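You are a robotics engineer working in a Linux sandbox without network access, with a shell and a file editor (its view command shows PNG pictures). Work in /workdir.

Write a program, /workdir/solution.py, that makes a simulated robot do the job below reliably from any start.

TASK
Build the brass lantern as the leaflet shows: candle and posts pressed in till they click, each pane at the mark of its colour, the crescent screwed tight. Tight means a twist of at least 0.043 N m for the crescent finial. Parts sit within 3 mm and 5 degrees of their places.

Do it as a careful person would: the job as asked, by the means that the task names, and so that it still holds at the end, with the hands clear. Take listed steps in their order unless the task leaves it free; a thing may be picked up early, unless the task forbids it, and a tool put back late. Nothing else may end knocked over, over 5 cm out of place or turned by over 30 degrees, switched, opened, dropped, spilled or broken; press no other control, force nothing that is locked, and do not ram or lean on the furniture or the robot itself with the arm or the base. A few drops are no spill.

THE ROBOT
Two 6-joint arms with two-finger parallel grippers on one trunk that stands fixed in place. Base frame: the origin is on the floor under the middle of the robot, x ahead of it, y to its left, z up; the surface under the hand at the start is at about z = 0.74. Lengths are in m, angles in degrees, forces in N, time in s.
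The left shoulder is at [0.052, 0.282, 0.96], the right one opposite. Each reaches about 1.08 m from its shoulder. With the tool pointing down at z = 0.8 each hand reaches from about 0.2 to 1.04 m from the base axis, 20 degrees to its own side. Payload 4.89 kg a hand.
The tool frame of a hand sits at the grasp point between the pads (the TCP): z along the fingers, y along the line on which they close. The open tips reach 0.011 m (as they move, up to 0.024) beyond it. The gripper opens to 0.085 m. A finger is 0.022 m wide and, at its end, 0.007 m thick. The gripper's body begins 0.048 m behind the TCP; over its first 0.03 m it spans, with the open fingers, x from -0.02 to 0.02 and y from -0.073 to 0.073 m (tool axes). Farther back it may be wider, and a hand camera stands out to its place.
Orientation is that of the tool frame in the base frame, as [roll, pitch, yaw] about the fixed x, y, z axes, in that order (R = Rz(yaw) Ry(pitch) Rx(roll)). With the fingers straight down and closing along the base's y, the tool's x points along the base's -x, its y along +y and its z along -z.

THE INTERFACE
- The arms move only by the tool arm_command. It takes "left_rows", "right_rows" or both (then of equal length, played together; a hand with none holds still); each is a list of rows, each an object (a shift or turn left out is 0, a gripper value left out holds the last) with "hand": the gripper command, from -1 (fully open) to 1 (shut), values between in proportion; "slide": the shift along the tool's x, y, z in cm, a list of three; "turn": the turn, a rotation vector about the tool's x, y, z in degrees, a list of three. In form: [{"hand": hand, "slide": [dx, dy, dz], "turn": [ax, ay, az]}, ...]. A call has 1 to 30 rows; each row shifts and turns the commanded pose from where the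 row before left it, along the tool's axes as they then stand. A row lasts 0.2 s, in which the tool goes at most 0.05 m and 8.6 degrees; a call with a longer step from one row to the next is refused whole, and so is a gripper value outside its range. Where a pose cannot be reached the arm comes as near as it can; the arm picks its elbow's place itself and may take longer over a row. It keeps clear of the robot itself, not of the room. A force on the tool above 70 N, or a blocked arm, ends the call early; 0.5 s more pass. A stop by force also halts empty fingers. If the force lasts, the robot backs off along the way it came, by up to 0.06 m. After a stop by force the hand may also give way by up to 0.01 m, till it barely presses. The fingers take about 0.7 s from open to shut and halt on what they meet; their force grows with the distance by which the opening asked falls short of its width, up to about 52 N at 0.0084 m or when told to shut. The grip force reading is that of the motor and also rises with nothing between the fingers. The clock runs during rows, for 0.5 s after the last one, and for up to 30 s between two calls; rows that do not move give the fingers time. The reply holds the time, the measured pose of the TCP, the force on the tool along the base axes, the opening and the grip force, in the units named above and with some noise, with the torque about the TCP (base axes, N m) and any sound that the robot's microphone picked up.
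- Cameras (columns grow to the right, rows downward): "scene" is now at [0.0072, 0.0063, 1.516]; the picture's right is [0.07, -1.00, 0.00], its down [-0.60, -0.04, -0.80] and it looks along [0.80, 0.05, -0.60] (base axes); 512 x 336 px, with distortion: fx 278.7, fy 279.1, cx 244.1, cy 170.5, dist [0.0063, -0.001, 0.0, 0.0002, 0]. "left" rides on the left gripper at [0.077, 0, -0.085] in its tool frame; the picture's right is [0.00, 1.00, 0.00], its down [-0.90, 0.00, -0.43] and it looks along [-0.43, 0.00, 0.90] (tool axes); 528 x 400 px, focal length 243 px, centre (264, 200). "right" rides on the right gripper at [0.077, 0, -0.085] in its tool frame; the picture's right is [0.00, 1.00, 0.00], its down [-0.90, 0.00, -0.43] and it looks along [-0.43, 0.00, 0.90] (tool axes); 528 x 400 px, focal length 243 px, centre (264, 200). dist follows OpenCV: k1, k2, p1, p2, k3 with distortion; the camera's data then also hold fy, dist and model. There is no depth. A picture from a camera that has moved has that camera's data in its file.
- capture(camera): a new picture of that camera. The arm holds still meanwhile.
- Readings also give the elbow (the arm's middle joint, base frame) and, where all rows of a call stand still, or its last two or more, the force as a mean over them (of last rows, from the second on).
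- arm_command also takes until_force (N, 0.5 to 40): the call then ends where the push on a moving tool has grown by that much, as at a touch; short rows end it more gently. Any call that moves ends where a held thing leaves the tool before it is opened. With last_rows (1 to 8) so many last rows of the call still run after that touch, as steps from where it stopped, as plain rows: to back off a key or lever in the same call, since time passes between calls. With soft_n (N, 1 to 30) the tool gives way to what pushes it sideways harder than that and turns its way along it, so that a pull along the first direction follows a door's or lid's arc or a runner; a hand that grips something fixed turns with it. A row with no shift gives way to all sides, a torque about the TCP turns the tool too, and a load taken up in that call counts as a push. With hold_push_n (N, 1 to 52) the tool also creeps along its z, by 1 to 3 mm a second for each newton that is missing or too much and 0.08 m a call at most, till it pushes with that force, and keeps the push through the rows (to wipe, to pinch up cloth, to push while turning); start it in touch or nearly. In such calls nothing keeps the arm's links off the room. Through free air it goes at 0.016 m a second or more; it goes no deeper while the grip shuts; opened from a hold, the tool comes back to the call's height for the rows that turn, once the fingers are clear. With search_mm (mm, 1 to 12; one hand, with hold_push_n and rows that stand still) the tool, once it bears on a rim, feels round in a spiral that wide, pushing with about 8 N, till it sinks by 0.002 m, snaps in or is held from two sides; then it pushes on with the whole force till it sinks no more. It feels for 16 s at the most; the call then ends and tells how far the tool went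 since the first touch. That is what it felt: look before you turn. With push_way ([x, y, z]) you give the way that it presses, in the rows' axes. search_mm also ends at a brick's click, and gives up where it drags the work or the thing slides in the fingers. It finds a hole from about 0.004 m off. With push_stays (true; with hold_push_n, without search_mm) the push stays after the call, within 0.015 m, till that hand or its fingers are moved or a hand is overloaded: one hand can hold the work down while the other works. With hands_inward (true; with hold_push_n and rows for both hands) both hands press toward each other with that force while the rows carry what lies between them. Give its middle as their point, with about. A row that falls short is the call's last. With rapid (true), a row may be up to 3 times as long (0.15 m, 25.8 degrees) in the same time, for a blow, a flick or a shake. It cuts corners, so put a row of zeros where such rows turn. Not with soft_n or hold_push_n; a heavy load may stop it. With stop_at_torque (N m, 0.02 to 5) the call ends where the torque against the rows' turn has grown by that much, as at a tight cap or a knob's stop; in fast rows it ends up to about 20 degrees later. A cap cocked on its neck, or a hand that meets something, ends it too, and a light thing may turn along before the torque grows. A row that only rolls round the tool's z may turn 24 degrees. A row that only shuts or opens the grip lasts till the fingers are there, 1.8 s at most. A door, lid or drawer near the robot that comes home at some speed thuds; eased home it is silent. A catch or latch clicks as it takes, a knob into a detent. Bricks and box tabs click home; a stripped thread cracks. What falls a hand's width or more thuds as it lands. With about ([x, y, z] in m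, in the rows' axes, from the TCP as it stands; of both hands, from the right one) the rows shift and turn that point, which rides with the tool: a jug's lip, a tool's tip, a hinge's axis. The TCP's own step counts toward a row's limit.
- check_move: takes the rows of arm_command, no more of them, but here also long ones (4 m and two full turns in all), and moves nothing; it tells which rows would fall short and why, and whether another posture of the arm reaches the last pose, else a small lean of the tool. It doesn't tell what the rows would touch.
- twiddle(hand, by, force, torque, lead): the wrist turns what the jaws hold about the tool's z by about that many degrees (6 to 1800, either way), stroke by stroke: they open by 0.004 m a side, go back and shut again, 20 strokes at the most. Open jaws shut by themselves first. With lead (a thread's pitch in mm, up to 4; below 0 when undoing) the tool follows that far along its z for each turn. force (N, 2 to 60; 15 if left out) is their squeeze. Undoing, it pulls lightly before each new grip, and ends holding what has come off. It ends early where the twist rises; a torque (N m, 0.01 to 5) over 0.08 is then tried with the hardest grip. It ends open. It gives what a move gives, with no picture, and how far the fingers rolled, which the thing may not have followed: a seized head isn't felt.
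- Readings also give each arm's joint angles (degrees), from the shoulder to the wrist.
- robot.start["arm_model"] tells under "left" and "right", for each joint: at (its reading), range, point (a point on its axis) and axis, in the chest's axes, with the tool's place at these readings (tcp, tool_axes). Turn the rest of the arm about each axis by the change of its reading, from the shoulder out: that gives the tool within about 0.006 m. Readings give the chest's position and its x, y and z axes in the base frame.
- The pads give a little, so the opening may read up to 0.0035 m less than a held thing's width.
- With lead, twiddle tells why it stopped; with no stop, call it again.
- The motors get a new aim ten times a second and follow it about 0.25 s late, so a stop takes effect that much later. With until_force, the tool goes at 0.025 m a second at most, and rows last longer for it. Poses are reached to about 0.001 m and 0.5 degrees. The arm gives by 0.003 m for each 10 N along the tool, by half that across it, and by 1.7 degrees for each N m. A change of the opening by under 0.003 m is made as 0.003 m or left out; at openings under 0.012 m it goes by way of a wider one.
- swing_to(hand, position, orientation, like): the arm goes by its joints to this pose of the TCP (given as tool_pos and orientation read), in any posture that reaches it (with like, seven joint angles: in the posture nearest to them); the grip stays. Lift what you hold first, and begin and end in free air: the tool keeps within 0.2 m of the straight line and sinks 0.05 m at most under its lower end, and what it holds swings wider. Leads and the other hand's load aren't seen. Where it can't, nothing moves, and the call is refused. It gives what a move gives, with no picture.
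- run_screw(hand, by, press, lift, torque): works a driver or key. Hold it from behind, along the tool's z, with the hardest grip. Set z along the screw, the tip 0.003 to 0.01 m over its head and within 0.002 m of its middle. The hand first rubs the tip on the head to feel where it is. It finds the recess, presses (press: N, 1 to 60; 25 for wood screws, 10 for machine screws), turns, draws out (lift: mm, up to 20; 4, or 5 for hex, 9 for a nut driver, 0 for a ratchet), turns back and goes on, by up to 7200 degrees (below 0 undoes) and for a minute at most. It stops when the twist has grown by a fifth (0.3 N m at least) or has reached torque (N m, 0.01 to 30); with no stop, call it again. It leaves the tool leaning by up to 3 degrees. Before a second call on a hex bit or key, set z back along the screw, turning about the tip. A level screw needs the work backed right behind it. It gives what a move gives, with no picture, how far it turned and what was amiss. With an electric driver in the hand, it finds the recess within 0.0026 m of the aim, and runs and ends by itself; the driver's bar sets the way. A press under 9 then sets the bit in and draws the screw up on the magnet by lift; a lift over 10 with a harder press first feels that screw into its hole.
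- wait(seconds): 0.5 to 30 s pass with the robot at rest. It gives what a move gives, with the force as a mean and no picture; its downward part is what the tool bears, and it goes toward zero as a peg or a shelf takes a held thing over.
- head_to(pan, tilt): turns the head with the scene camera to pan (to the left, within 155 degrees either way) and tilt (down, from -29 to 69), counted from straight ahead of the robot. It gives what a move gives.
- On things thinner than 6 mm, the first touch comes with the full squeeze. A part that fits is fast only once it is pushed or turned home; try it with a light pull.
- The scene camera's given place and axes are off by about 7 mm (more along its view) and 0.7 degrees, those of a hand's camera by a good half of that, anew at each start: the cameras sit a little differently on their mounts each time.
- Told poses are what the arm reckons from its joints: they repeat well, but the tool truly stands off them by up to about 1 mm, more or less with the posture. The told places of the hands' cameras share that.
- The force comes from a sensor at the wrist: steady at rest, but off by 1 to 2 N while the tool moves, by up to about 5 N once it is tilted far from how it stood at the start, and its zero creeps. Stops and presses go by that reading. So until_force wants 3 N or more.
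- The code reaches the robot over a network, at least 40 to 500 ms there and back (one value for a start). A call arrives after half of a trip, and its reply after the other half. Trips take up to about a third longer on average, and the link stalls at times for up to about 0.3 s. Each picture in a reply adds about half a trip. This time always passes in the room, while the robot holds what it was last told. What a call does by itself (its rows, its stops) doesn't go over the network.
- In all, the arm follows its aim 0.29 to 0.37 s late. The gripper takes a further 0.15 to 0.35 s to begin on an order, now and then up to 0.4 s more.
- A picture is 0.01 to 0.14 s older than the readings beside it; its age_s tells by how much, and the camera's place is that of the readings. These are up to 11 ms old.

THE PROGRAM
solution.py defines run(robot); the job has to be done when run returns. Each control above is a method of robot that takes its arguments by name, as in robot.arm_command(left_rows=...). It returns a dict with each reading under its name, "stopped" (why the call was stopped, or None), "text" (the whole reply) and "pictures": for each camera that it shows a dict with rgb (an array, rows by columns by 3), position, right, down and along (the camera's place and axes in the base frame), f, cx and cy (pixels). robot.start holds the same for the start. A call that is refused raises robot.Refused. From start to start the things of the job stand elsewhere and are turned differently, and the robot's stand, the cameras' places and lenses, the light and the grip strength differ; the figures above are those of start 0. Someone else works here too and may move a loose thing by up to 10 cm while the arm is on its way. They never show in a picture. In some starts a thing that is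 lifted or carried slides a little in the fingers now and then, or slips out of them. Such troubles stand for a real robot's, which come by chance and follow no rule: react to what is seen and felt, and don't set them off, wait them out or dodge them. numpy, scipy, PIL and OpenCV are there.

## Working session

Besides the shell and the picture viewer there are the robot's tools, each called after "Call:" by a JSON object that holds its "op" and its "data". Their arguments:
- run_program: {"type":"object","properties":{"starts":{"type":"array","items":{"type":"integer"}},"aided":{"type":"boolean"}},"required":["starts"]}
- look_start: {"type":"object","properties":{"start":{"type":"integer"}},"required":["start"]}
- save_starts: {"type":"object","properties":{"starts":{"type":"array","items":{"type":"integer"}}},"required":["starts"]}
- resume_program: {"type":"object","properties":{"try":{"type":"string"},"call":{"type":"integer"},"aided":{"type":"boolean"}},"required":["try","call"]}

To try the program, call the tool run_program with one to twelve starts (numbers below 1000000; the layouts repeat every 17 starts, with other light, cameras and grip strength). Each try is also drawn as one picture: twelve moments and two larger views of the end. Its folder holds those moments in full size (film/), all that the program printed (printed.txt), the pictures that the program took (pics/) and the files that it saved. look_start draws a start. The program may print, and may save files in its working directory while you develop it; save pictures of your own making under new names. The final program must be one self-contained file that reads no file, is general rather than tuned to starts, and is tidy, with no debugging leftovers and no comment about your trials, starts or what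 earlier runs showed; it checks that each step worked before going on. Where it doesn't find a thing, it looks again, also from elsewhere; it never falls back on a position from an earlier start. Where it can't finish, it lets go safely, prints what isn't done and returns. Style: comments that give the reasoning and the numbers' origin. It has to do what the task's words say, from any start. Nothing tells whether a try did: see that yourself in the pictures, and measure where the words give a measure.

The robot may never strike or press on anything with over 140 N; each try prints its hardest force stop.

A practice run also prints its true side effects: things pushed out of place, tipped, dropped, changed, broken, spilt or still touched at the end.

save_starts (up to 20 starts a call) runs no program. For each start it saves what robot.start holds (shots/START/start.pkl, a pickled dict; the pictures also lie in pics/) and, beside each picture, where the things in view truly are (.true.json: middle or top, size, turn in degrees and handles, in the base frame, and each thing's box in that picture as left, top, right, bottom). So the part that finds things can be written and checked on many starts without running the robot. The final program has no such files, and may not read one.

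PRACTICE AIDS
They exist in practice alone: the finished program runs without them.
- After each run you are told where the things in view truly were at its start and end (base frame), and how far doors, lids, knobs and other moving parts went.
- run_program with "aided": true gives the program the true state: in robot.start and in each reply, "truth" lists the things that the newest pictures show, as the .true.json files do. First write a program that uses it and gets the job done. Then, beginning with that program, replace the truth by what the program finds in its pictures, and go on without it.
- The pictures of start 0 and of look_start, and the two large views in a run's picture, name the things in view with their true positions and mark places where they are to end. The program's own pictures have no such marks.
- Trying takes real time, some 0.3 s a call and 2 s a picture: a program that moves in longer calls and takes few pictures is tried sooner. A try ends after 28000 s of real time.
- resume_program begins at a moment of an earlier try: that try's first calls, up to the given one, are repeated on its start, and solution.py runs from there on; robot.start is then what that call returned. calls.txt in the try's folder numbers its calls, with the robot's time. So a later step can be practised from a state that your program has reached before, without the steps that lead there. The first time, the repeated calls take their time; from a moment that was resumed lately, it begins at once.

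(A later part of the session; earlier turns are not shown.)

```bash
cd /workdir; cat src/f_hands.py
```

```text
# ---------------------------------------------------------------------------------------------
# Gripping, handing over and setting down
# ---------------------------------------------------------------------------------------------

BACKED = shift(z=-0.055)  # from a grasp to where the fingers are clear of the part
CLEAR = 2.5 * MM  # the least gap on the last, guarded stretch; things are known to about 1 mm
TOUCH = 4  # N; the force reading wanders by up to 2 N while the tool moves


class Grasp:
    """The tool's pose in a part's frame. It is worked out in a frame with z up: the pads close on a point,
    and the fingertips reach past it until their lowest corner is down to a level."""

    def __init__(self, axes, point, level, width, room, upright=np.eye(4)):
        self.width, self.opening = width * MM, (width + 2 * room) * MM
        corner = 11 * MM * abs(axes[2, 0]) + (self.opening / 2 + 7 * MM) * abs(axes[2, 1])
        self.overlap = min((point[2] - level - corner) / -axes[2, 2], 18 * MM)
        self.tool = inverse(upright) @ pose(point, axes[:3, :3]) @ shift(z=self.overlap - tip_reach(self.width))
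        self.cost = (180 - lean_of(axes)) / 100 + abs(axes[2, 1])  # the straighter from above, the better


@lru_cache(None)
def top_grasps(kind):
    """The grasps with which a part can be put in."""
    point, level, width, room, steepest = kind.top_grip
    spins = range(0, 360, 60) if point[1] else range(0, 180, 180 if width < 6 else ROUND)
    tilts = np.linspace(-steepest, steepest, 2 * -(-steepest // 12) + 1)
    return [Grasp(turn("z", spin + flip) @ turn("y", tilt) @ DOWN, carry(turn("z", spin), point) * MM, level * MM, width, room)
            for spin, flip, tilt in product(spins, (0, 180), tilts)]


def side_grasps(thing):
    """Grasps across a part that lies."""
    if not thing.kind.side_grip or lean_of(thing.frame) < 45:
        return []
    along, width = thing.kind.side_grip
    heading = np.degrees(np.arctan2(thing.frame[1, 2], thing.frame[0, 2]))
    rolls = (0, -8, 8, -15, 15) if thing.period == ROUND else (0,)
    grasps = [Grasp(turn("z", heading + flip) @ turn("x", roll) @ turn("y", tilt) @ DOWN, carry(thing.frame, [0, 0, along * MM]),
                    TABLE + MM, width, 5.5, thing.frame)
              for flip, roll, tilt in product((0, 180), rolls, (0, -14, 14, -28, 28))]
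    return [grasp for grasp in grasps if grasp.overlap > MM]


def share(given, opening, grasp):
    """Whether a second hand can come to a grasp while the first holds the part."""
    first = padded(hand_balls(given, opening))
    return all(gap_between(first, padded(hand_balls(grasp.tool @ shift(z=-back), grasp.opening)), 0.01) > CLEAR
               for back in (0, 0.02))


class Hands:
    def __init__(self, cell, finder):
        self.cell, self.finder = cell, finder

    def picks(self, thing, grasps):
        """The (arm, grasp) pairs that can take a thing where it is, best first."""
        def cost(option):
            arm, tool = option[0], thing.frame @ option[1].tool
            return option[1].cost + 0.2 * arm.effort(tool) + 0.6 * np.linalg.norm(tool[:3, 3] - shoulder(arm.side))

        spaces = {arm: Space(self.cell, arm, spared=[thing]) for arm in self.cell.arms if not arm.load}
        for arm, grasp in sorted(product(spaces, grasps), key=cost):
            tool, spaces[arm].floor = thing.frame @ grasp.tool, TABLE - CLEAR
            if lean_of(tool) > 130 and spaces[arm].gap_at(
                    [tool, tool @ shift(z=-0.025), tool @ BACKED, shift(z=0.03) @ tool], grasp.opening) > CLEAR:
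                yield arm, grasp

    def close_on(self, arm, thing, grasp):
        """Feels its way to a grasp and grips; backs off again unless the jaws then have the thing's width."""
        cell, goal = self.cell, thing.frame @ grasp.tool
        cell.glide(arm, goal @ shift(z=-0.045))
        cell.glide(arm, goal @ shift(z=-0.006), 0.005, until_force=TOUCH) or cell.glide(arm, goal, 0.002, until_force=TOUCH)
        if apart(arm.tool, goal)[0] < 3 * MM:
            cell.jaws(arm, 0)
            if -3.5 * MM < arm.opening - grasp.width < 2 * MM and arm.opening > 2 * MM:  # the pads give
                return True
            cell.jaws(arm, grasp.opening)
        cell.glide(arm, arm.tool @ BACKED, 0.005)
        return False

    def pick(self, arm, thing, grasp, lift=0.03):
        cell, root = self.cell, thing.on or thing
        cell.travel(arm, thing.frame @ grasp.tool @ BACKED, grasp.opening)
        view, guess = cell.look(arm), Guess(cell.group(root), (3, 3, 0, 0, 0, 2))
        fit([guess], [view], cell.things, 9, view_spread=[0.1])
        if root.doubted or (guess.points > 25 and guess.support < SUPPORTED - 0.1):
            guess.undo()
            root.doubted = True
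            raise Trouble(f"the {root.name} isn't where it was")
        if not self.close_on(arm, thing, grasp):
            thing.doubted = root.doubted = True
            raise Trouble(f"the grip missed the {thing.name}")
        arm.hold(thing)
        cell.glide(arm, shift(z=lift) @ arm.tool, 0.006)

    def let_go(self, arm, opening):
        arm.load = None
        self.cell.jaws(arm, opening)
        self.cell.glide(arm, arm.tool @ BACKED)

    def measure(self, arm, reference, rough, lantern=None):
        """Finds how the load sits in the hand from both cameras, in the frame that the reference arm reckons with.
        The pads centre it and keep it square to themselves, but it may have slid and swung between them."""
        cell, thing = self.cell, arm.load
        views, pivot, expected = [cell.look(reference), cell.look(reference.other)], arm.tool @ shift(z=0.012), thing.frame
        if lantern and lantern.doubted:
            raise Trouble("the base has been moved")
        starts = [(0, 0, 0)] + [(0, 0, swing) for swing in (-8, 8, -18, 18, -30, 30)] + [(-8, 0, 0), (8, 0, 0), (0, 10, 0)]
        best = None
        for x, z, swing in starts if rough else starts[:1]:
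            thing.frame = pivot @ shift(x * MM, 0, z * MM) @ turn("y", swing) @ inverse(pivot) @ expected
            guesses = [Guess([thing], (4, 1, 4, 3, 6, 6) if rough else (0.7, 0.7, 0.7, 0.4, 0.4, 1), pivot)]
            guesses += [Guess(cell.group(lantern), (2, 2, 0, 0, 0, 1))] if lantern else []
            fit(guesses, views, cell.things, 8 if rough else 4, view_spread=[0.1, 1.2])
            if not best or guesses[0].support > best[0] + 0.05:
                best = guesses[0].support, guesses[0].points, thing.frame
            if best[0] > 0.65:
                break
        support, points, thing.frame = best
        if points > 25 and support < SUPPORTED - 0.1:
            thing.frame = expected
            return False
        arm.hold(thing)
        return True

    def meeting(self, giver, thing, given, grasp):
        """A pose of the part at which the hands can meet in a V: low, and over a clear part of the table."""
        taker, one, other = giver.other, given[:3, 2], grasp.tool[:3, 2]
        up, across = -(one + other) / np.linalg.norm(one + other), (one - other) / np.linalg.norm(one - other)
        vee = inverse(pose(thing.shape.middle, np.c_[np.cross(across, up), across, up]))
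        spaces = [Space(self.cell, arm, spared=[thing]) for arm in (giver, taker)]
        spots = self.finder.clear_spots(thing, (0.72, 0))[:90:3]
        options = product(enumerate(spots), (0.1, 0.14, 0.19, 0.25), (0, -35, 35), (0, -20, 20))
        for (_, (x, y)), height, yaw, lean in sorted(options, key=lambda o: o[0][0] / 150 + o[1] + (abs(o[2]) + abs(o[3])) / 1000):
            frame = shift(x, y, TABLE + height) @ turn("z", yaw) @ turn("y", lean) @ turn("z", 90 - 90 * giver.side) @ vee
            tools = [[tool, tool @ BACKED] for tool in (frame @ given, frame @ grasp.tool)]
            if (all(arm.reaches(tool) for arm, pair in zip((giver, taker), tools) for tool in pair)
                    and all(space.gap_at(pair, 0.06) > 0.02 for space, pair in zip(spaces, tools))):
                return frame
        return None

    def hand_over(self, giver, grasp, frame):
        cell, taker, thing = self.cell, giver.other, giver.load
        cell.travel(giver, frame @ inverse(giver.in_hand))
        cell.travel(taker, thing.frame @ grasp.tool @ BACKED, grasp.opening)
        if not self.measure(giver, taker, rough=True) or not share(inverse(giver.in_hand), giver.opening, grasp):
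            raise Trouble(f"the {thing.name} has shifted in the {giver.name} hand")
        if not self.close_on(taker, thing, grasp):
            raise Trouble(f"the {taker.name} hand missed the {thing.name}")
        taker.hold(thing)
        self.let_go(giver, giver.opening + 0.016)

    def set_down(self, arm, spots, opening):
        """Sets the load on the first of the spots that is in reach, the way up that it is now."""
        cell, thing = self.cell, arm.load
        space, weight = Space(cell, arm), 12 if thing.name == "base" else 0
        height = carry(thing.frame, thing.shape.corners)[:, 2].min() - TABLE
        for x, y in spots:
            goal = shift(x - thing.middle[0], y - thing.middle[1], 0.012 - height) @ arm.tool
            if space.gap_at([goal], opening, arm.cargo()) > TIGHT and arm.reaches(goal @ BACKED):
                # Low and straight if that is clear, so that a slip does no harm.
                if Space(cell, arm, beside=arm.other.balls()).gap_at(line(arm.tool, goal, 0.01), arm.opening, arm.cargo()) > TIGHT - 2 * MM:
                    cell.glide(arm, goal, 0.02)
                else:
                    cell.travel(arm, goal)
                cell.glide(arm, shift(z=-0.016 - weight * GIVE_ALONG) @ goal, 0.0015, until_force=TOUCH + weight / 2)
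                self.let_go(arm, opening)
                thing.frame = shift(z=TABLE - carry(thing.frame, thing.shape.corners)[:, 2].min()) @ thing.frame
                return
        raise Trouble(f"there is no place to set the {thing.name} down")
```

```bash
cd /workdir; cat src/g_job.py
```

```text
# ---------------------------------------------------------------------------------------------
# The job
# ---------------------------------------------------------------------------------------------

# Where the parts' feet end up in the base's frame, felt by the hands on the finished lantern.
CANDLE_SEAT, CROWN_SEAT, DOME_SEAT, FINIAL_SEAT = (shift(z=mm * MM) for mm in (12.5, 108, 113.8, 187.8))
POST_SEATS = [turn("z", 60 * corner) @ shift(SOCKET_RADIUS, 0, 14.5 * MM) for corner in range(6)]
PANE_SEATS = [turn("z", 30 + 60 * side) @ shift(SLOT_RADIUS, 0, 12 * MM) @ turn("z", 90) for side in range(6)]
THREAD = 6.5 * MM  # the finial's way down the stud, about six turns
WORK_PLACE = (0.69, 0)  # both hands reach it from straight above, even at the finial's height
TRIES = 8


class Job:
    def __init__(self, robot):
        self.cell = Cell(robot)
        self.finder = Finder(self.cell)
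        self.hands = Hands(self.cell, self.finder)
        self.base = self.finder.base
        self.to_do = ["base", "candle", "posts", "panes", "crown", "dome", "crescent"]

    def persist(self, step, *args):
        """Repeats a step until it works; each try begins from what the last one left."""
        for tries_left in range(TRIES - 1, -1, -1):
            try:
                self.finder.clear_doubts()
                return step(*args)
            except Trouble as trouble:
                if not tries_left:
                    raise
                print(f"Trying again: {trouble}.")

    def build(self):
        finder, loose = self.finder, self.finder.loose
        finder.survey()
        self.persist(self.place_base)
        self.persist(finder.calibrate)
        self.done("base")
        self.persist(self.install, loose["candle"], CANDLE_SEAT)
        self.done("candle")
        # The rack's near row first and the base's far side first, so that the hand passes over little.
        seats = sorted(POST_SEATS, key=lambda seat: (self.base.frame @ seat)[1, 3])
        for post, seat in zip(sorted(finder.posts, key=lambda post: post.middle[0]), seats):
            self.persist(self.install, post, seat)
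        self.done("posts")
        free = sorted(range(6), key=lambda side: -(self.base.frame @ PANE_SEATS[side])[1, 3])
        for pane in sorted(finder.panes, key=lambda pane: pane.middle[0]):
            side = next(side for side in free if finder.marks[side] == pane.colour)
            free.remove(side)
            self.persist(self.install, pane, PANE_SEATS[side])
        self.done("panes")
        for name, step, seat in (("crown", "crown", CROWN_SEAT), ("dome", "dome", DOME_SEAT), ("finial", "crescent", FINIAL_SEAT)):
            self.persist(self.install, loose[name], seat)
            self.done(step)

    def done(self, step):
        self.to_do.remove(step)
        print(f"Done: {step}.")

    def place_base(self):
        """Sets the base where there is room round it and both hands reach it."""
        spots = [(x, y) for x, y in self.finder.clear_spots(self.base, WORK_PLACE) if x < 0.81 and abs(y) < 0.16]
        if not self.cell.holder(self.base) and any(np.hypot(*(self.base.middle[:2] - spot)) < 0.02 for spot in spots[:6]):
            return
        self.move(self.base, top_grasps(self.base.kind), spots)

    def move(self, thing, grasps, spots):
        if not self.cell.holder(thing):
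            arm, grasp = next(self.hands.picks(thing, grasps), (None, None))
            if not arm:
                raise Trouble(f"no hand can grip the {thing.name}")
            self.hands.pick(arm, thing, grasp, lift=0.016)
        arm = self.cell.holder(thing)
        self.hands.set_down(arm, spots, arm.opening + 0.011)

    def approach(self, arm, thing, in_hand, seat):
        """The seat, turned as suits the arm, and the way from it to where the part is shown to the cameras.
        None if the hand has no room there."""
        kind, space = thing.kind, Space(self.cell, arm, spared=[thing])
        width, room = kind.top_grip[2] * MM, kind.top_grip[3] * MM

        def tool_for(turned):
            return self.base.frame @ turned @ inverse(in_hand)

        def cost(turned):
            roll = arm.side * joints_for(arm.side, tool_for(turned))[5]
            return abs(roll + 140) if kind.name == "finial" else arm.effort(tool_for(turned)) + abs(roll) / 400

        for turned in sorted((seat @ turn("z", angle) for angle in range(0, 360, kind.period)), key=cost):
            tool = tool_for(turned)
            if lean_of(tool) > 135 and space.gap_at([tool, tool @ shift(z=-0.02), tool @ BACKED], width + 2 * room) > CLEAR:
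                outward = self.base.frame[:3, :2] @ seat[:2, 3] if seat[:2, 3].any() else -tool[:3, 0] * [1, 1, 0]
                for aside, above in ((kind.aside, 0.02), (0.6 * kind.aside, 0.03), (0, 0.04)):
                    away = shift(*(aside * outward / np.linalg.norm(outward) + (kind.depth + above) * UP))
                    if space.gap_at([away @ tool], width, carry(in_hand, thing.shape.coarse_skin)) > (TIGHT if aside else 0):
                        return turned, away
        return None

    def handing(self, giver, thing, given, opening, seat):
        """A grasp for the other hand and a pose for handing over, or None."""
        grasps = [grasp for grasp in top_grasps(thing.kind) if grasp.cost < 0.05 and share(given, opening, grasp)]
        # Best with the taker's jaws square to the giver's.
        for grasp in sorted(grasps, key=lambda grasp: round(abs(grasp.tool[:3, 1] @ given[:3, 1]), 1))[:4]:
            if self.approach(giver.other, thing, inverse(grasp.tool), seat):
                frame = self.hands.meeting(giver, thing, given, grasp)
                if frame is not None:
                    return grasp, frame
        return None

    def take(self, thing, seat):
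        """Gets a part into a hand that can put it in: directly, by way of the other hand, or from a better place."""
        hands = self.hands
        for arm, grasp in hands.picks(thing, top_grasps(thing.kind)):
            if self.approach(arm, thing, inverse(grasp.tool), seat):
                return hands.pick(arm, thing, grasp)
        for arm, grasp in hands.picks(thing, side_grasps(thing)):
            if self.handing(arm, thing, grasp.tool, grasp.width, seat):
                return hands.pick(arm, thing, grasp)
        self.move(thing, top_grasps(thing.kind) + side_grasps(thing), self.finder.clear_spots(thing, WORK_PLACE))
        thing.doubted = True
        raise Trouble(f"the {thing.name} had to be moved to where it can be gripped well")

    def install(self, thing, seat):
        cell = self.cell
        if not cell.holder(thing):
            self.take(thing, seat)
        arm = cell.holder(thing)
        if not self.approach(arm, thing, arm.in_hand, seat):
            handing = self.handing(arm, thing, inverse(arm.in_hand), arm.opening, seat)
            if not handing:
                raise Trouble(f"the {thing.name} can't be put in as it is held")
            self.hands.hand_over(arm, *handing)
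            arm = arm.other
        self.insert(arm, thing, seat)

    def watch(self, arm, tools):
        """Brings the other hand's camera to where it adds most to the arm's own, clear of the arm's coming poses.
        The load will be measured at the first two of them."""
        cell, watcher, thing = self.cell, arm.other, arm.load
        swept = np.vstack([arm.balls(tool, arm.opening + 0.02) for tool in tools])
        space = Space(cell, watcher, spared=[thing], beside=swept)
        point = np.mean([(tool @ arm.in_hand)[:3, 3] for tool in tools[:2]], 0) + 0.03 * UP
        stations = [watcher.tool] + [viewpoint(point, heading * watcher.side, tilt, distance) for heading, tilt, distance
                                     in product((0, 30, 60, 90, 115), (20, 35), (0.23, 0.29))]
        stations = [station for station in stations if space.gap_at([station], FULL_OPENING) > 0.015]
        costs = np.array([0.25 * watcher.effort(station) for station in stations])
        for tool in tools[:2]:
            thing.frame = tool @ arm.in_hand
            own = evidence(Sight(arm.eye, tool, arm.balls(tool)), thing, cell.things)
            for k, station in enumerate(stations):
                sight = Sight(watcher.eye, station, np.vstack([arm.balls(tool), watcher.balls(station, FULL_OPENING)]))
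                costs[k] += 0.5 * vagueness(own + evidence(sight, thing, cell.things), thing)
        thing.frame = arm.tool @ arm.in_hand
        for k in np.argsort(costs):
            if k == 0 and stations[0] is watcher.tool or cell.go(watcher, stations[k]):
                if watcher.opening < FULL_OPENING - 3 * MM:
                    cell.jaws(watcher, FULL_OPENING)
                return
        cell.park(watcher)

    def insert(self, arm, thing, seat):
        cell, hands, kind = self.cell, self.hands, thing.kind
        approach = self.approach(arm, thing, arm.in_hand, seat)
        if not approach:
            raise Trouble(f"the {thing.name} can't be put in as it is held")
        (seat, away), poised = approach, shift(z=kind.depth + 0.006)

        def tool_at(offset):
            return offset @ self.base.frame @ seat @ inverse(arm.in_hand)

        cell.travel(arm, tool_at(away))
        rolls = range(0, 360, 45) if kind.name == "finial" else (0,)
        self.watch(arm, [arm.tool, tool_at(poised), tool_at(np.eye(4)) @ BACKED]
                   + [tool_at(np.eye(4)) @ turn("z", roll) for roll in rolls])
        if not hands.measure(arm, arm, True, self.base):
            raise Trouble(f"the {thing.name} can't be made out in the hand")
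        cell.glide(arm, tool_at(away))
        if cell.glide(arm, tool_at(poised), 0.005, until_force=TOUCH) or not hands.measure(arm, arm, False, self.base):
            cell.glide(arm, tool_at(away), 0.005)
            raise Trouble(f"the {thing.name} didn't come to stand over its place")
        cell.trim(arm, tool_at(poised), arm.in_hand[:3, 3])
        home = self.press(arm, tool_at(shift(z=THREAD * (kind.name == "finial"))), bool(kind.press))
        if not home:
            cell.glide(arm, shift(z=kind.depth + 0.008) @ arm.tool, 0.004)
            raise Trouble(f"the {thing.name} didn't go in")
        if kind.name == "finial":
            self.screw(arm)
        hands.let_go(arm, (kind.top_grip[2] + 2 * kind.top_grip[3]) * MM)
        thing.on = self.base
        self.check(arm, thing, seat)

    def press(self, arm, seated, clicks):
        """Lowers the tool toward its seated pose, giving way sideways. Tells whether the part got home:
        with a click, or else borne from below at the right height."""
        cell = self.cell
        cell.command(arm, STILL)
        rest, cell.heard = arm.force, []
        cell.glide(arm, shift(z=-0.002) @ seated, 0.0012, until_force=TOUCH)
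        cell.command(arm, STILL)
        for _ in range(24):
            push, height = arm.force - rest, arm.tool[2, 3] - seated[2, 3]
            home = any("snap" in sound for sound in cell.heard) if clicks else height < 2 * MM and push[2] > 2
            # An unclicked part stands 1.3 mm high. A click takes up to 45 N; on a rim 12 N are enough to know.
            if home or height < -4 * MM or push[2] > (46 if clicks and height < 3 * MM else 12):
                break
            sideways = np.clip(GIVE_ACROSS * push[:2], -MM, MM) * (abs(push[:2]) > 1)
            cell.follow(arm, [shift(*sideways, -(1.8 if clicks or height > 3 * MM else 1) * MM) @ arm.tool], settle=True)
        push = arm.force - rest
        cell.follow(arm, [shift(*GIVE_ACROSS * push[:2], GIVE_ALONG * max(push[2] - 1.5, 0)) @ arm.tool], settle=True)
        return home

    def check(self, arm, thing, seat):
        """Makes sure by both cameras that the part stands in its place."""
        cell = self.cell
        views = [cell.look(arm), cell.look(arm.other)]
        lantern = Guess([other for other in cell.group(self.base) if other is not thing], (2, 2, 0, 0, 0, 1))
        thing.frame = thing.frame if thing.name == "finial" else self.base.frame @ seat
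        part = Guess([thing], (1, 1, 2, 3, 3, 3), shift(*thing.frame[:3, 3]))
        fit([part, lantern], views, cell.things, 6, view_spread=[0.1, 1.2])
        off = np.linalg.norm(thing.middle - carry(self.base.frame @ seat, thing.shape.middle))
        if thing.kind.press:
            thing.frame = self.base.frame @ seat
        return off, part.support

    def screw(self, arm):
        """Turns the finial down in strokes of the wrist, with a light push, till it is tight."""
        cell, finial = self.cell, arm.load
        stud = shift(*finial.frame[:3, 3])

        def roll():
            return arm.side * arm.joints[5]

        # The first stroke is long and goes round the nut's own axis, so that the thread takes before the hand lets go.
        turns = [stud @ turn("z", -angle) @ inverse(stud) @ arm.tool for angle in np.arange(7, 130 - roll(), 7)]
        stopped = cell.follow(arm, turns, hold_push_n=2, stop_at_torque=0.08)
        for _ in range(30):
            if stopped and self.is_tight(arm):
                return
            if roll() > 110:
                arm.load = None
                cell.jaws(arm, 0.045)
                # The jaws come back half a turn, upright over the stud, and meet the crescent's faces again.
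                upright = shift(*stud[:2, 3], arm.tool[2, 3]) @ turn("z", yaw_of(arm.tool @ DOWN)) @ DOWN
                cell.command(arm, [{"turn": [0, 0, -20]}] * 9)
                cell.glide(arm, upright @ turn("z", -180))
                cell.jaws(arm, 0)
                finial.frame = arm.tool @ inverse(top_grasps(finial.kind)[0].tool)
                arm.hold(finial)
            stopped = cell.command(arm, [{"turn": [0, 0, 10]}] * round((130 - roll()) / 10), hold_push_n=2, stop_at_torque=0.08)
        raise Trouble("the finial doesn't tighten")

    def is_tight(self, arm):
        """Inches on through the dome's play. 0.12 N m is well over the 0.043 asked and over the sensor's noise."""
        self.cell.command(arm, STILL * 2)
        slack = arm.torque[2]
        for _ in range(14):
            self.cell.command(arm, [{"turn": [0, 0, 1]}] + STILL)
            if arm.torque[2] - slack > 0.12:
                return True
        return False

    def stand_clear(self):
        """Sets down what is held and takes the hands away."""
        for arm in self.cell.arms:
            with suppress(Trouble):
                if arm.load:
                    self.hands.set_down(arm, self.finder.clear_spots(arm.load, arm.load.middle[:2]), arm.opening + 0.012)
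        for arm in self.cell.arms:
            with suppress(Trouble):
                self.cell.park(arm)


def run(robot):
    job = Job(robot)
    try:
        job.build()
    except (Trouble, robot.Refused) as trouble:
        print(f"Giving up: {trouble}. Not done: {', '.join(job.to_do)}.")
    job.stand_clear()
```

```bash
cd /workdir; cat dev/build.py dev/rec.py dev/fake.py dev/vw.py dev/x1.py dev/mklay.py; ls runs; df -h . | tail -1; free -m
```

```text
import glob,os,sys
D=os.path.dirname(os.path.dirname(os.path.abspath(__file__)))
def source(): return ''.join(open(f).read() for f in sorted(glob.glob(D+'/src/*.py')))
def load():
    import types
    open(D+'/dev/sol.py','w').write(source())
    sys.path.insert(0,D+'/dev'); import sol; return sol
if __name__=='__main__':
    s=source()
    for f in sys.argv[1:]: s+='\n\n'+open(f).read()
    open(D+'/solution.py','w').write(s); compile(s,'solution.py','exec')
# ---- dev only: logging and recording
import pickle,time,traceback
np.set_printoptions(precision=1,suppress=True,linewidth=200)
STOP_AFTER=None
class Rec:
    def __init__(s,robot): s.r=robot; s.start=robot.start; s.Refused=robot.Refused; s.n=0; s.clock=0; s.truth=robot.start.get('truth',[]); s.last=robot.start
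    def arm_command(s,**k):
        r=s.r.arm_command(**k); s.n+=1; s.clock=r['clock']; s.last=r
        CALLS.append(dict(n=s.n,k={a:b for a,b in k.items()},r={a:b for a,b in r.items() if a not in('pictures','text','truth')}))
        odd={a:b for a,b in r.items() if not a.startswith(('left_','right_','chest','head','right joints','left joints','stopped')) and a not in('stops so far','text','truth','pictures','clock','taken')}
        if odd and odd!={'heard':'snap'}: print('ODD',odd)
        if r['stopped'] and 'as much as was asked' not in r['stopped']: log('STOP',r['stopped'][:200])
        return r
    def capture(s,**k):
        r=s.r.capture(**k); s.n+=1; s.truth=r.get('truth',[]); return r
R=None; PICS=[]; CALLS=[]
LOG=open('log.txt','w'); _print=print
def log(*a): _print('[%d %.0fs]'%(R.n,R.clock),*a,file=LOG,flush=True)
def print(*a):
    log(*a)
    if not str(a[0]).startswith('Done') or 'crescent' in str(a[0]): _print('[%d]'%R.n,*a)
def state(cell): return [(t.name,t.colour,t.frame,cell.things.index(t.on) if t.on else None,t.doubted) for t in cell.things]
_view=Cell.view
def view(self,arm,reply):
    v=_view(self,arm,reply); rgb=reply['pictures'][arm.name]['rgb']
    PICS.append(dict(n=R.n,h=arm.name,png=cv2.imencode('.png',rgb)[1],tools={a.name:a.tool for a in self.arms},w={a.name:a.opening for a in self.arms},mount=arm.eye.mount,hue=arm.eye.cloth_hue,state=state(self),truth=R.truth,
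        load={a.name:self.things.index(a.load) for a in self.arms if a.load}))
    return v
Cell.view=view
def true_off(t):
    c=[x for x in R.truth if t.name in x['name']]
    if not c: return None
    x=min(c,key=lambda x:np.linalg.norm(x['centre']-t.middle)); return ((np.array(x['centre'])-t.middle)*1e3,x['tilt'])
def mmdeg(a,b): s=step_between(a,b); return np.r_[s[:3]*1e3,np.degrees(s[3:])]
_fit=fit; LAST=[]
def fit(guesses,*a,**k):
    _fit(guesses,*a,**k); LAST.append([(g.things[0].name,g.points,round(float(g.support),2)) for g in guesses])
def wrap(cls,name,before,after):
    f=getattr(cls,name)
    def g(self,*a,**k):
        b=before(self,*a,**k); LAST.clear()
        r=f(self,*a,**k); after(self,b,r,*a,**k); return r
    setattr(cls,name,g)
no=lambda *a,**k:None
wrap(Finder,'search',no,lambda s,b,r,t,*a:log('search',t.name,'NOT FOUND' if t.doubted else t.middle*1e3,[l[0][1:] for l in LAST]))
wrap(Finder,'calibrate',no,lambda s,b,r:log('calib',LAST,[mmdeg(MOUNT,a.eye.mount) for a in s.cell.arms],'base',s.base.middle*1e3,true_off(s.base)))
wrap(Finder,'survey',no,lambda s,b,r:log('survey',LAST[-1],[mmdeg(MOUNT,a.eye.mount) for a in s.cell.arms],s.marks))
wrap(Hands,'pick',lambda s,a,t,g,**k:t.frame,lambda s,b,r,a,t,g,**k:log('pick',t.name,a.name,'tilt %.0f'%(180-lean_of(a.tool)),'w %.1f'%(a.opening*1e3),LAST,'F',a.force))
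wrap(Hands,'measure',lambda s,a,*k,**kk:(a.in_hand,s.finder.base.frame),lambda s,b,r,a,ref,rough,*k:log(' measure',r,'rough' if rough else 'fine',mmdeg(b[0],a.in_hand),'base',mmdeg(b[1],s.finder.base.frame)[[0,1,5]],[[x[1:] for x in l] for l in LAST]))
TR=[]
_follow=Cell.follow
def follow(self,arm,tools,settle=False,**o):
    r=_follow(self,arm,tools,settle,**o)
    if settle: TR.append((arm.tool,arm.force))
    return r
Cell.follow=follow
def pre(s,a,seated,c): TR.clear(); return a.force,(a.load.frame[:2,3]-(seated@a.in_hand)[:2,3])*1e3
wrap(Job,'press',pre,lambda s,b,r,a,seated,c:log(' press',r,'start',b[1],' '.join('(%.1f %.1f %.1f|%.0f %.0f %.0f)'%(*((T@a.in_hand)[:3,3]-(seated@a.in_hand)[:3,3])*1e3,*(F-b[0])) for T,F in TR)))
wrap(Job,'check',no,lambda s,b,r,a,t,seat:log(' check',t.name,np.round(r[0]*1e3,1),LAST,mmdeg(s.base.frame@seat,t.frame),'truth',true_off(t)))
wrap(Hands,'close_on',no,lambda s,b,r,a,t,g:log(' close',t.name,r,[(round(c['r'][a.name+'_width']*1e3,1),c['r'][a.name+'_ft_force']) for c in CALLS[-3:]]) if not r or a.other.load else 0)
wrap(Job,'is_tight',no,lambda s,b,r,a:log(' tight',r,a.torque[2],a.tool[2,3]))
_done=Job.done
def done(self,step):
    _done(self,step); log('cpu %.0f'%time.process_time())
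    pickle.dump(dict(n=R.n,state=state(self.cell),marks=self.finder.marks,mounts=[a.eye.mount for a in self.cell.arms],hues=[a.eye.cloth_hue for a in self.cell.arms]),open('state_%s.pkl'%step,'wb'))
    if step==STOP_AFTER: raise SystemExit
Job.done=done
_run=run
def run(robot):
    global R; R=Rec(robot)
    try: _run(R)
    except SystemExit: pass
    except Exception: print(traceback.format_exc())
    pickle.dump(PICS,open('views.pkl','wb')); pickle.dump(CALLS,open('calls.pkl','wb'))
import build,pickle,glob,json,time,sys,os; build.load()
from sol import *
import sol
from truthw import truth_things
COL=np.array([(55,90,68),(190,150,45),(190,140,95),(225,225,220),(170,35,35),(35,130,40),(40,55,180),(0,0,0)],np.float32)
LEAF=Shape(block(WHITE,(0,2),(-210,210),(0,297)))
class Obj:
    def __init__(s,name,shape,frame): s.name,s.shape,s.frame,s.on,s.snapped=name,shape,frame,None,False
def layout(i):
    f=f'layouts/{i%17}.pkl'
    L=pickle.load(open(f,'rb')); out=[]
    for n,c,F in L:
        sh=pane_shape(c) if n=='pane' else base_shape((RED,GREEN,BLUE)*2) if n=='base' else KINDS[n].shape
        out.append(Obj(n,sh,F))
    return out
class Fake:
    class Refused(Exception): pass
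    def __init__(s,i,events=None):
        s.things=layout(i); s.base=s.things[0]; s.clock=0; s.calls=0; s.pics=0; s.events=events; s.turned=0; s.worst={}
        far=max(t.frame[0,3] for t in s.things if abs(t.frame[1,3])<.3)
        s.leaf=Obj('leaf',LEAF,on_table(max(1.1,far+.09),0,0)@turn('y',20))
        d=pickle.load(open(f'../shots/{i%17}/start.pkl','rb'))
        s.T={h:pose(d[h+'_tool_pos'],DOWN[:3,:3]) for h in('left','right')}; s.w={h:.085 for h in s.T}; s.held={h:None for h in s.T}; s.pen={h:0 for h in s.T}; s.tq=0
        s.start=s.reply(None); s.start['pictures']={h:s.pic(h) for h in s.T}
    def side(s,h): return 1 if h=='right' else -1
    def tool(s,h): return shift(z=s.pen[h])@s.T[h]
    def balls(s,h): return arm_balls(s.side(h),joints_for(s.side(h),s.tool(h)),s.w[h])[1]
    def reply(s,stopped,heard=None):
        r={'stopped':stopped,'clock':s.clock}
        if heard: r['heard']=heard
        for h in s.T:
            T=s.tool(h); r[h+'_tool_pos']=T[:3,3].round(4).tolist(); r[h+'_orientation']=Rotation.from_matrix(T[:3,:3]).as_euler('xyz',degrees=True).round(1).tolist()
            r[h+'_width']=s.w[h]; r[h+'_ft_force']=[0,0,s.pen[h]/.0003]; r[h+'_ft_torque']=[0,0,s.tq]
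        return r
    def pic(s,h):
        s.pics+=1
        class E: mount=MOUNT
        v=Sight(E,s.tool(h),np.vstack([s.balls(k)*[1,1,1,.9] for k in s.T])); u,w=np.meshgrid(np.arange(528),np.arange(400)); px=np.c_[u.ravel(),w.ravel()].astype(float)
        depth,stuff,own=v.cast(s.things+[s.leaf],px); C=v.camera; rays=np.c_[(px-CENTRE)/FOCAL,np.ones(len(px))]@C[:3,:3].T
        t=(TABLE-C[2,3])/rays[:,2]; P=C[:3,3]+rays*t[:,None]; im=COL[stuff]
        im[(own<0)&~((t>0)&(P[:,0]>.48)&(P[:,0]<1.35)&(abs(P[:,1])<.7))]=200
        im[v.robot_depth.ravel()<np.minimum(depth,9)-.004]=15
        return {'rgb':im.reshape(400,528,3).astype(np.uint8)}
    def capture(s,camera): s.clock+=.3; return {'pictures':{camera:s.pic(camera)}}
    def support(s,t):
        """how far t has sunk below what bears it"""
        seats={'candle':[CANDLE_SEAT],'post':POST_SEATS,'pane':PANE_SEATS,'crown':[CROWN_SEAT],'dome':[DOME_SEAT],'finial':[shift(z=THREAD*(1-min(s.turned/2160,1)))@FINIAL_SEAT]}.get(t.name,[])
        for q in seats:
            d=t.frame[:3,3]-(s.base.frame@q)[:3,3]
            if np.hypot(*d[:2])<.002 and lean_of(t.frame)<4: return -d[2]+(.0013 if t.name in('post','candle') and not t.snapped else 0),True
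        return TABLE-carry(t.frame,t.shape.corners)[:,2].min()-.0003,False
    def arm_command(s,left_rows=None,right_rows=None,until_force=None,hold_push_n=None,stop_at_torque=None,**k):
        h='left' if left_rows else 'right'; rows=left_rows or right_rows; assert 1<=len(rows)<=30; s.calls+=1; s.clock+=.8; heard=None; f0=s.pen[h]; o='left' if h=='right' else 'right'
        for r in rows:
            s.clock+=.2; sl=np.array(r.get('slide',[0,0,0]))/100; tu=np.array(r.get('turn',[0,0,0]),float)
            assert np.linalg.norm(sl)<=.05 and np.linalg.norm(tu)<=(24 if not sl.any() and not tu[:2].any() else 8.6),(sl,tu)
            if until_force: s.clock+=max(0,np.linalg.norm(sl)/.025-.2)
            s.T[h]=nudged(s.T[h],np.r_[sl,np.radians(tu)]); q=joints_for(s.side(h),s.T[h])
            if not(np.all(q>JOINT_LOW-6) and np.all(q<JOINT_HIGH+6)): print('!! out of reach',h,q)
            if 'hand' in r:
                assert -1<=r['hand']<=1; s.clock+=1; want=(1-r['hand'])/2*.085
                if s.held[h] and want>s.w[h]:
                    t=s.held[h][0]; s.held[h]=None; s.pen[h]=0
                    if not s.held[o] and s.support(t)[0]<-.003: print('!! released in the air',t.name,s.support(t))
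                if want<s.w[h] and not s.held[h]:
                    for t in s.things:
                        L=carry(inverse(s.T[h])@t.frame,t.shape.skin); tip=tip_reach(s.w[h]-.008)-.0005; L=L[(abs(L[:,0])<.011)&(L[:,2]<tip)&(L[:,2]>tip-.037)&(abs(L[:,1])<s.w[h]/2)]
                        if len(L)>3: want=np.ptp(L[:,1]); s.held[h]=(t,shift(y=-(L[:,1].min()+L[:,1].max())/2)@inverse(s.T[h])@t.frame); break
                s.w[h]=want
            if s.held[h]:
                t,rel=s.held[h]; t.frame=s.T[h]@rel; p,seated=s.support(t)
                if t.name=='finial' and seated and p>-.002:
                    s.turned+=tu[2]; p=s.support(t)[0]; s.tq=max(0,s.turned-2165)*.1
                    if hold_push_n: s.T[h]=shift(z=p-.0003)@s.T[h]; t.frame=s.T[h]@rel; p=.0003
                    if stop_at_torque and s.turned>2160: s.turned=2160; s.tq=0; s.pen[h]=0; return s.reply('torque')
                if seated and t.name in('post','candle') and not t.snapped and p>.004: t.snapped=True; heard='snap'; p-=.0013
                s.pen[h]=max(p,0); t.frame=s.tool(h)@rel
            s.collide(h,o)
            if s.events:
                st=s.events(s,h)
                if st: return s.reply(st)
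            if until_force and (s.pen[h]-f0)/.0003>until_force:
                s.T[h]=s.tool(h); s.pen[h]=0; return s.reply('force',heard)
        return s.reply(None,heard)
    def collide(s,h,o):
        B=s.balls(h); mine=s.held[h] and s.held[h][0]
        g={'other arm':gap_between(B,s.balls(o),.02),'table':(B[:,2]-B[:,3]).min()-TABLE}
        for t in s.things+[s.leaf]:
            if t is mine: continue
            P=carry(t.frame,t.shape.coarse_skin); P=np.c_[P,np.zeros(len(P))]
            g[t.name]=gap_between(B,P,.005)
            if mine and not s.support(mine)[1] and 'rack' not in t.name:
                Q=carry(mine.frame,mine.shape.coarse_skin); g[mine.name+' v '+t.name]=gap_between(np.c_[Q,np.full(len(Q),.001)],P,.005)
        for k,v in g.items():
            if v<-.0008: print('!! %s hits %s by %.1f mm at %.0f s'%(h,k,-v*1e3,s.clock))
    def report(s):
        print('clock %.0f calls %d pics %d'%(s.clock,s.calls,s.pics),'unseated:',[t.name for t in s.things if 'rack' not in t.name and t is not s.base and not(s.support(t)[1] and abs(s.support(t)[0])<.002)],'base',s.base.frame[:2,3].round(3))
if __name__=='__main__':
    for i in sys.argv[1:]:
        print('== layout',i); t=time.time(); r=Fake(int(i)); run(r); r.report(); print('cpu %.0f'%(time.time()-t))
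# viewer for recorded runs: python vw.py RUN n1 n2 ... [-s scale] [-c name]
from off import *
import sol
def load(run): return pickle.load(open(f'/workdir/runs/{run}/views.pkl','rb'))
def things_of(state,marks=None):
    T=[Thing(n,F) for n,c,F,on,d in state]
    for t,(n,c,F,on,d) in zip(T,state):
        t.on=T[on] if on is not None else None; t.colour=c; t.doubted=d
        if c: t.shape=pane_shape(c)
    return T
class E: pass
def view_of(p,eyes=None):
    rgb=cv2.imdecode(p['png'],cv2.IMREAD_COLOR)
    e=eyes.setdefault(p['h'],Eye(rgb)) if eyes is not None else Eye(rgb)
    e.mount=p['mount']; e.cloth_hue=p['hue']
    B=np.vstack([arm_balls(SIDE[h],joints_for(SIDE[h],p['tools'][h]),p['w'][h])[1] for h in SIDE])
    v=View(e,p['tools'][p['h']],B,rgb); v.rgb=rgb; v.n=p['n']; return v
if __name__=='__main__':
    import argparse; a=argparse.ArgumentParser(); a.add_argument('run'); a.add_argument('n',type=int,nargs='+'); a.add_argument('-s',type=int,default=1); a.add_argument('-c'); a.add_argument('-r',type=int,default=60); a.add_argument('-k',type=int,default=2); a.add_argument('--raw',action='store_true'); a.add_argument('--next',action='store_true'); a=a.parse_args()
    P=load(a.run); ims=[]
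    for n in a.n:
        k=min(range(len(P)),key=lambda k:abs(P[k]['n']-n)); p=P[k]; v=view_of(p); T=things_of(p['state'])
        if a.next:
            k2=next(j for j in range(k,len(P)) if P[j]['n']>p['n']+1); q=P[k2]; T=things_of(q['state'])
            for h,i in q['load'].items(): T[i].frame=p['tools'][h]@inverse(q['tools'][h])@T[i].frame
        which=[t for t in T if t.name==a.c] if a.c else None
        if a.c and p['load'] and any(T[i].name==a.c for i in p['load'].values()): which=[T[i] for i in p['load'].values()]
        print(p['n'],p['h'])
        if a.c:
            c=v.project(which[0].middle[None])[0][0]; lo=(np.clip(c-a.r,0,np.array([528,400])-2*a.r)*a.s).astype(int)
            im=(cv2.resize(v.rgb,None,fx=a.s,fy=a.s,interpolation=cv2.INTER_CUBIC) if a.raw else overlay(v,T,which,a.s)[::-1,::-1])[lo[1]:lo[1]+2*a.r*a.s,lo[0]:lo[0]+2*a.r*a.s][::-1,::-1]
        else: im=cv2.resize(v.rgb,None,fx=a.s,fy=a.s,interpolation=cv2.INTER_CUBIC)[::-1,::-1] if a.raw else overlay(v,T,None,a.s)
        ims.append(im)
    mont(ims,'/workdir/view/a.png',min(a.k,len(ims)),1)
def run(robot):
    robot.start['pictures']={h:{'rgb':np.zeros((400,528,3),np.uint8)} for h in('left','right')}
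    c=Cell(robot); a=c.arms[1]
    def truth():
        r=robot.capture(camera='left'); x=min([x for x in r['truth'] if 'pane' in x['name']],key=lambda x:np.hypot(x['centre'][0]-.752,x['centre'][1]+.008)); return x['tilt'],round((x['centre'][0]-.702)*1e3)
    c.glide(a,shift(z=.008)@a.tool)
    T=shift(.7518,-.008,a.tool[2,3])@turn('z',-91.2)@DOWN; c.glide(a,T); c.trim(a,T,[0,0,0])
    c.glide(a,shift(z=-.026)@T,.0012,until_force=4); c.command(a,STILL); print(a.tool[:3,3],a.force); T=a.tool
    for mode in ('plain','cage','slow'):
        out=[]
        for k in range(9):
            c.follow(a,[shift(z=.004)@a.tool]); c.glide(a,shift(np.random.randn()*.0004,np.random.randn()*.0004,-.005)@T,.0012,until_force=4); c.command(a,STILL)
            c.follow(a,[shift(z=-.001)@a.tool],settle=True); f=a.force[2]
            w=[]
            if mode=='slow':
                c.command(a,[{'hand':1-2*.0075/.085}]+[{}]*4); w.append(a.opening)
            c.jaws(a,.0184)
            t=[truth()]
            if mode=='cage':
                c.command(a,[{'hand':1-2*.007/.085}]+[{}]*4); w.append(a.opening); c.jaws(a,.0184); t.append(truth())
            out.append((f,w,t)); c.glide(a,T); c.jaws(a,0)
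        print(mode,' '.join(str((float(f),w,t)) for f,w,t in out))
import pickle,sys,glob,re
for run in sys.argv[1:]:
    i=int(re.search(r'start(\d+)',run).group(1))%17
    P=pickle.load(open(f'../runs/{run}/views.pkl','rb'))
    p=next(p for p in P if p['state'] and any(c for n,c,F,on,d in p['state']))
    pickle.dump([(n,c,F) for n,c,F,on,d in p['state']],open(f'layouts/{i}.pkl','wb')); print(i,p['n'],[(n,F[:2,3].round(2).tolist()) for n,c,F,on,d in p['state'][:7]])
002_start1
003_start0
004_start0
004_start15
004_start7
005_start15
006_start15
007_start15
008_start15
009_start15
010_start15
011_start15
012_start15
013_start15
014_start15
015_start15
016_start17
016_start18
016_start19
016_start20
016_start21
016_start22
017_start0
017_start3
017_start7
018_start1
018_start10
018_start11
018_start12
018_start13
018_start2
018_start4
018_start5
018_start6
018_start7
018_start8
018_start9
019_start5
020_start5
/dev/vda        252G  2.6G   79G   4% /
               total        used        free      shared  buff/cache   available
Mem:            3984         335        3674          13         198        3649
Swap:              0           0           0
```

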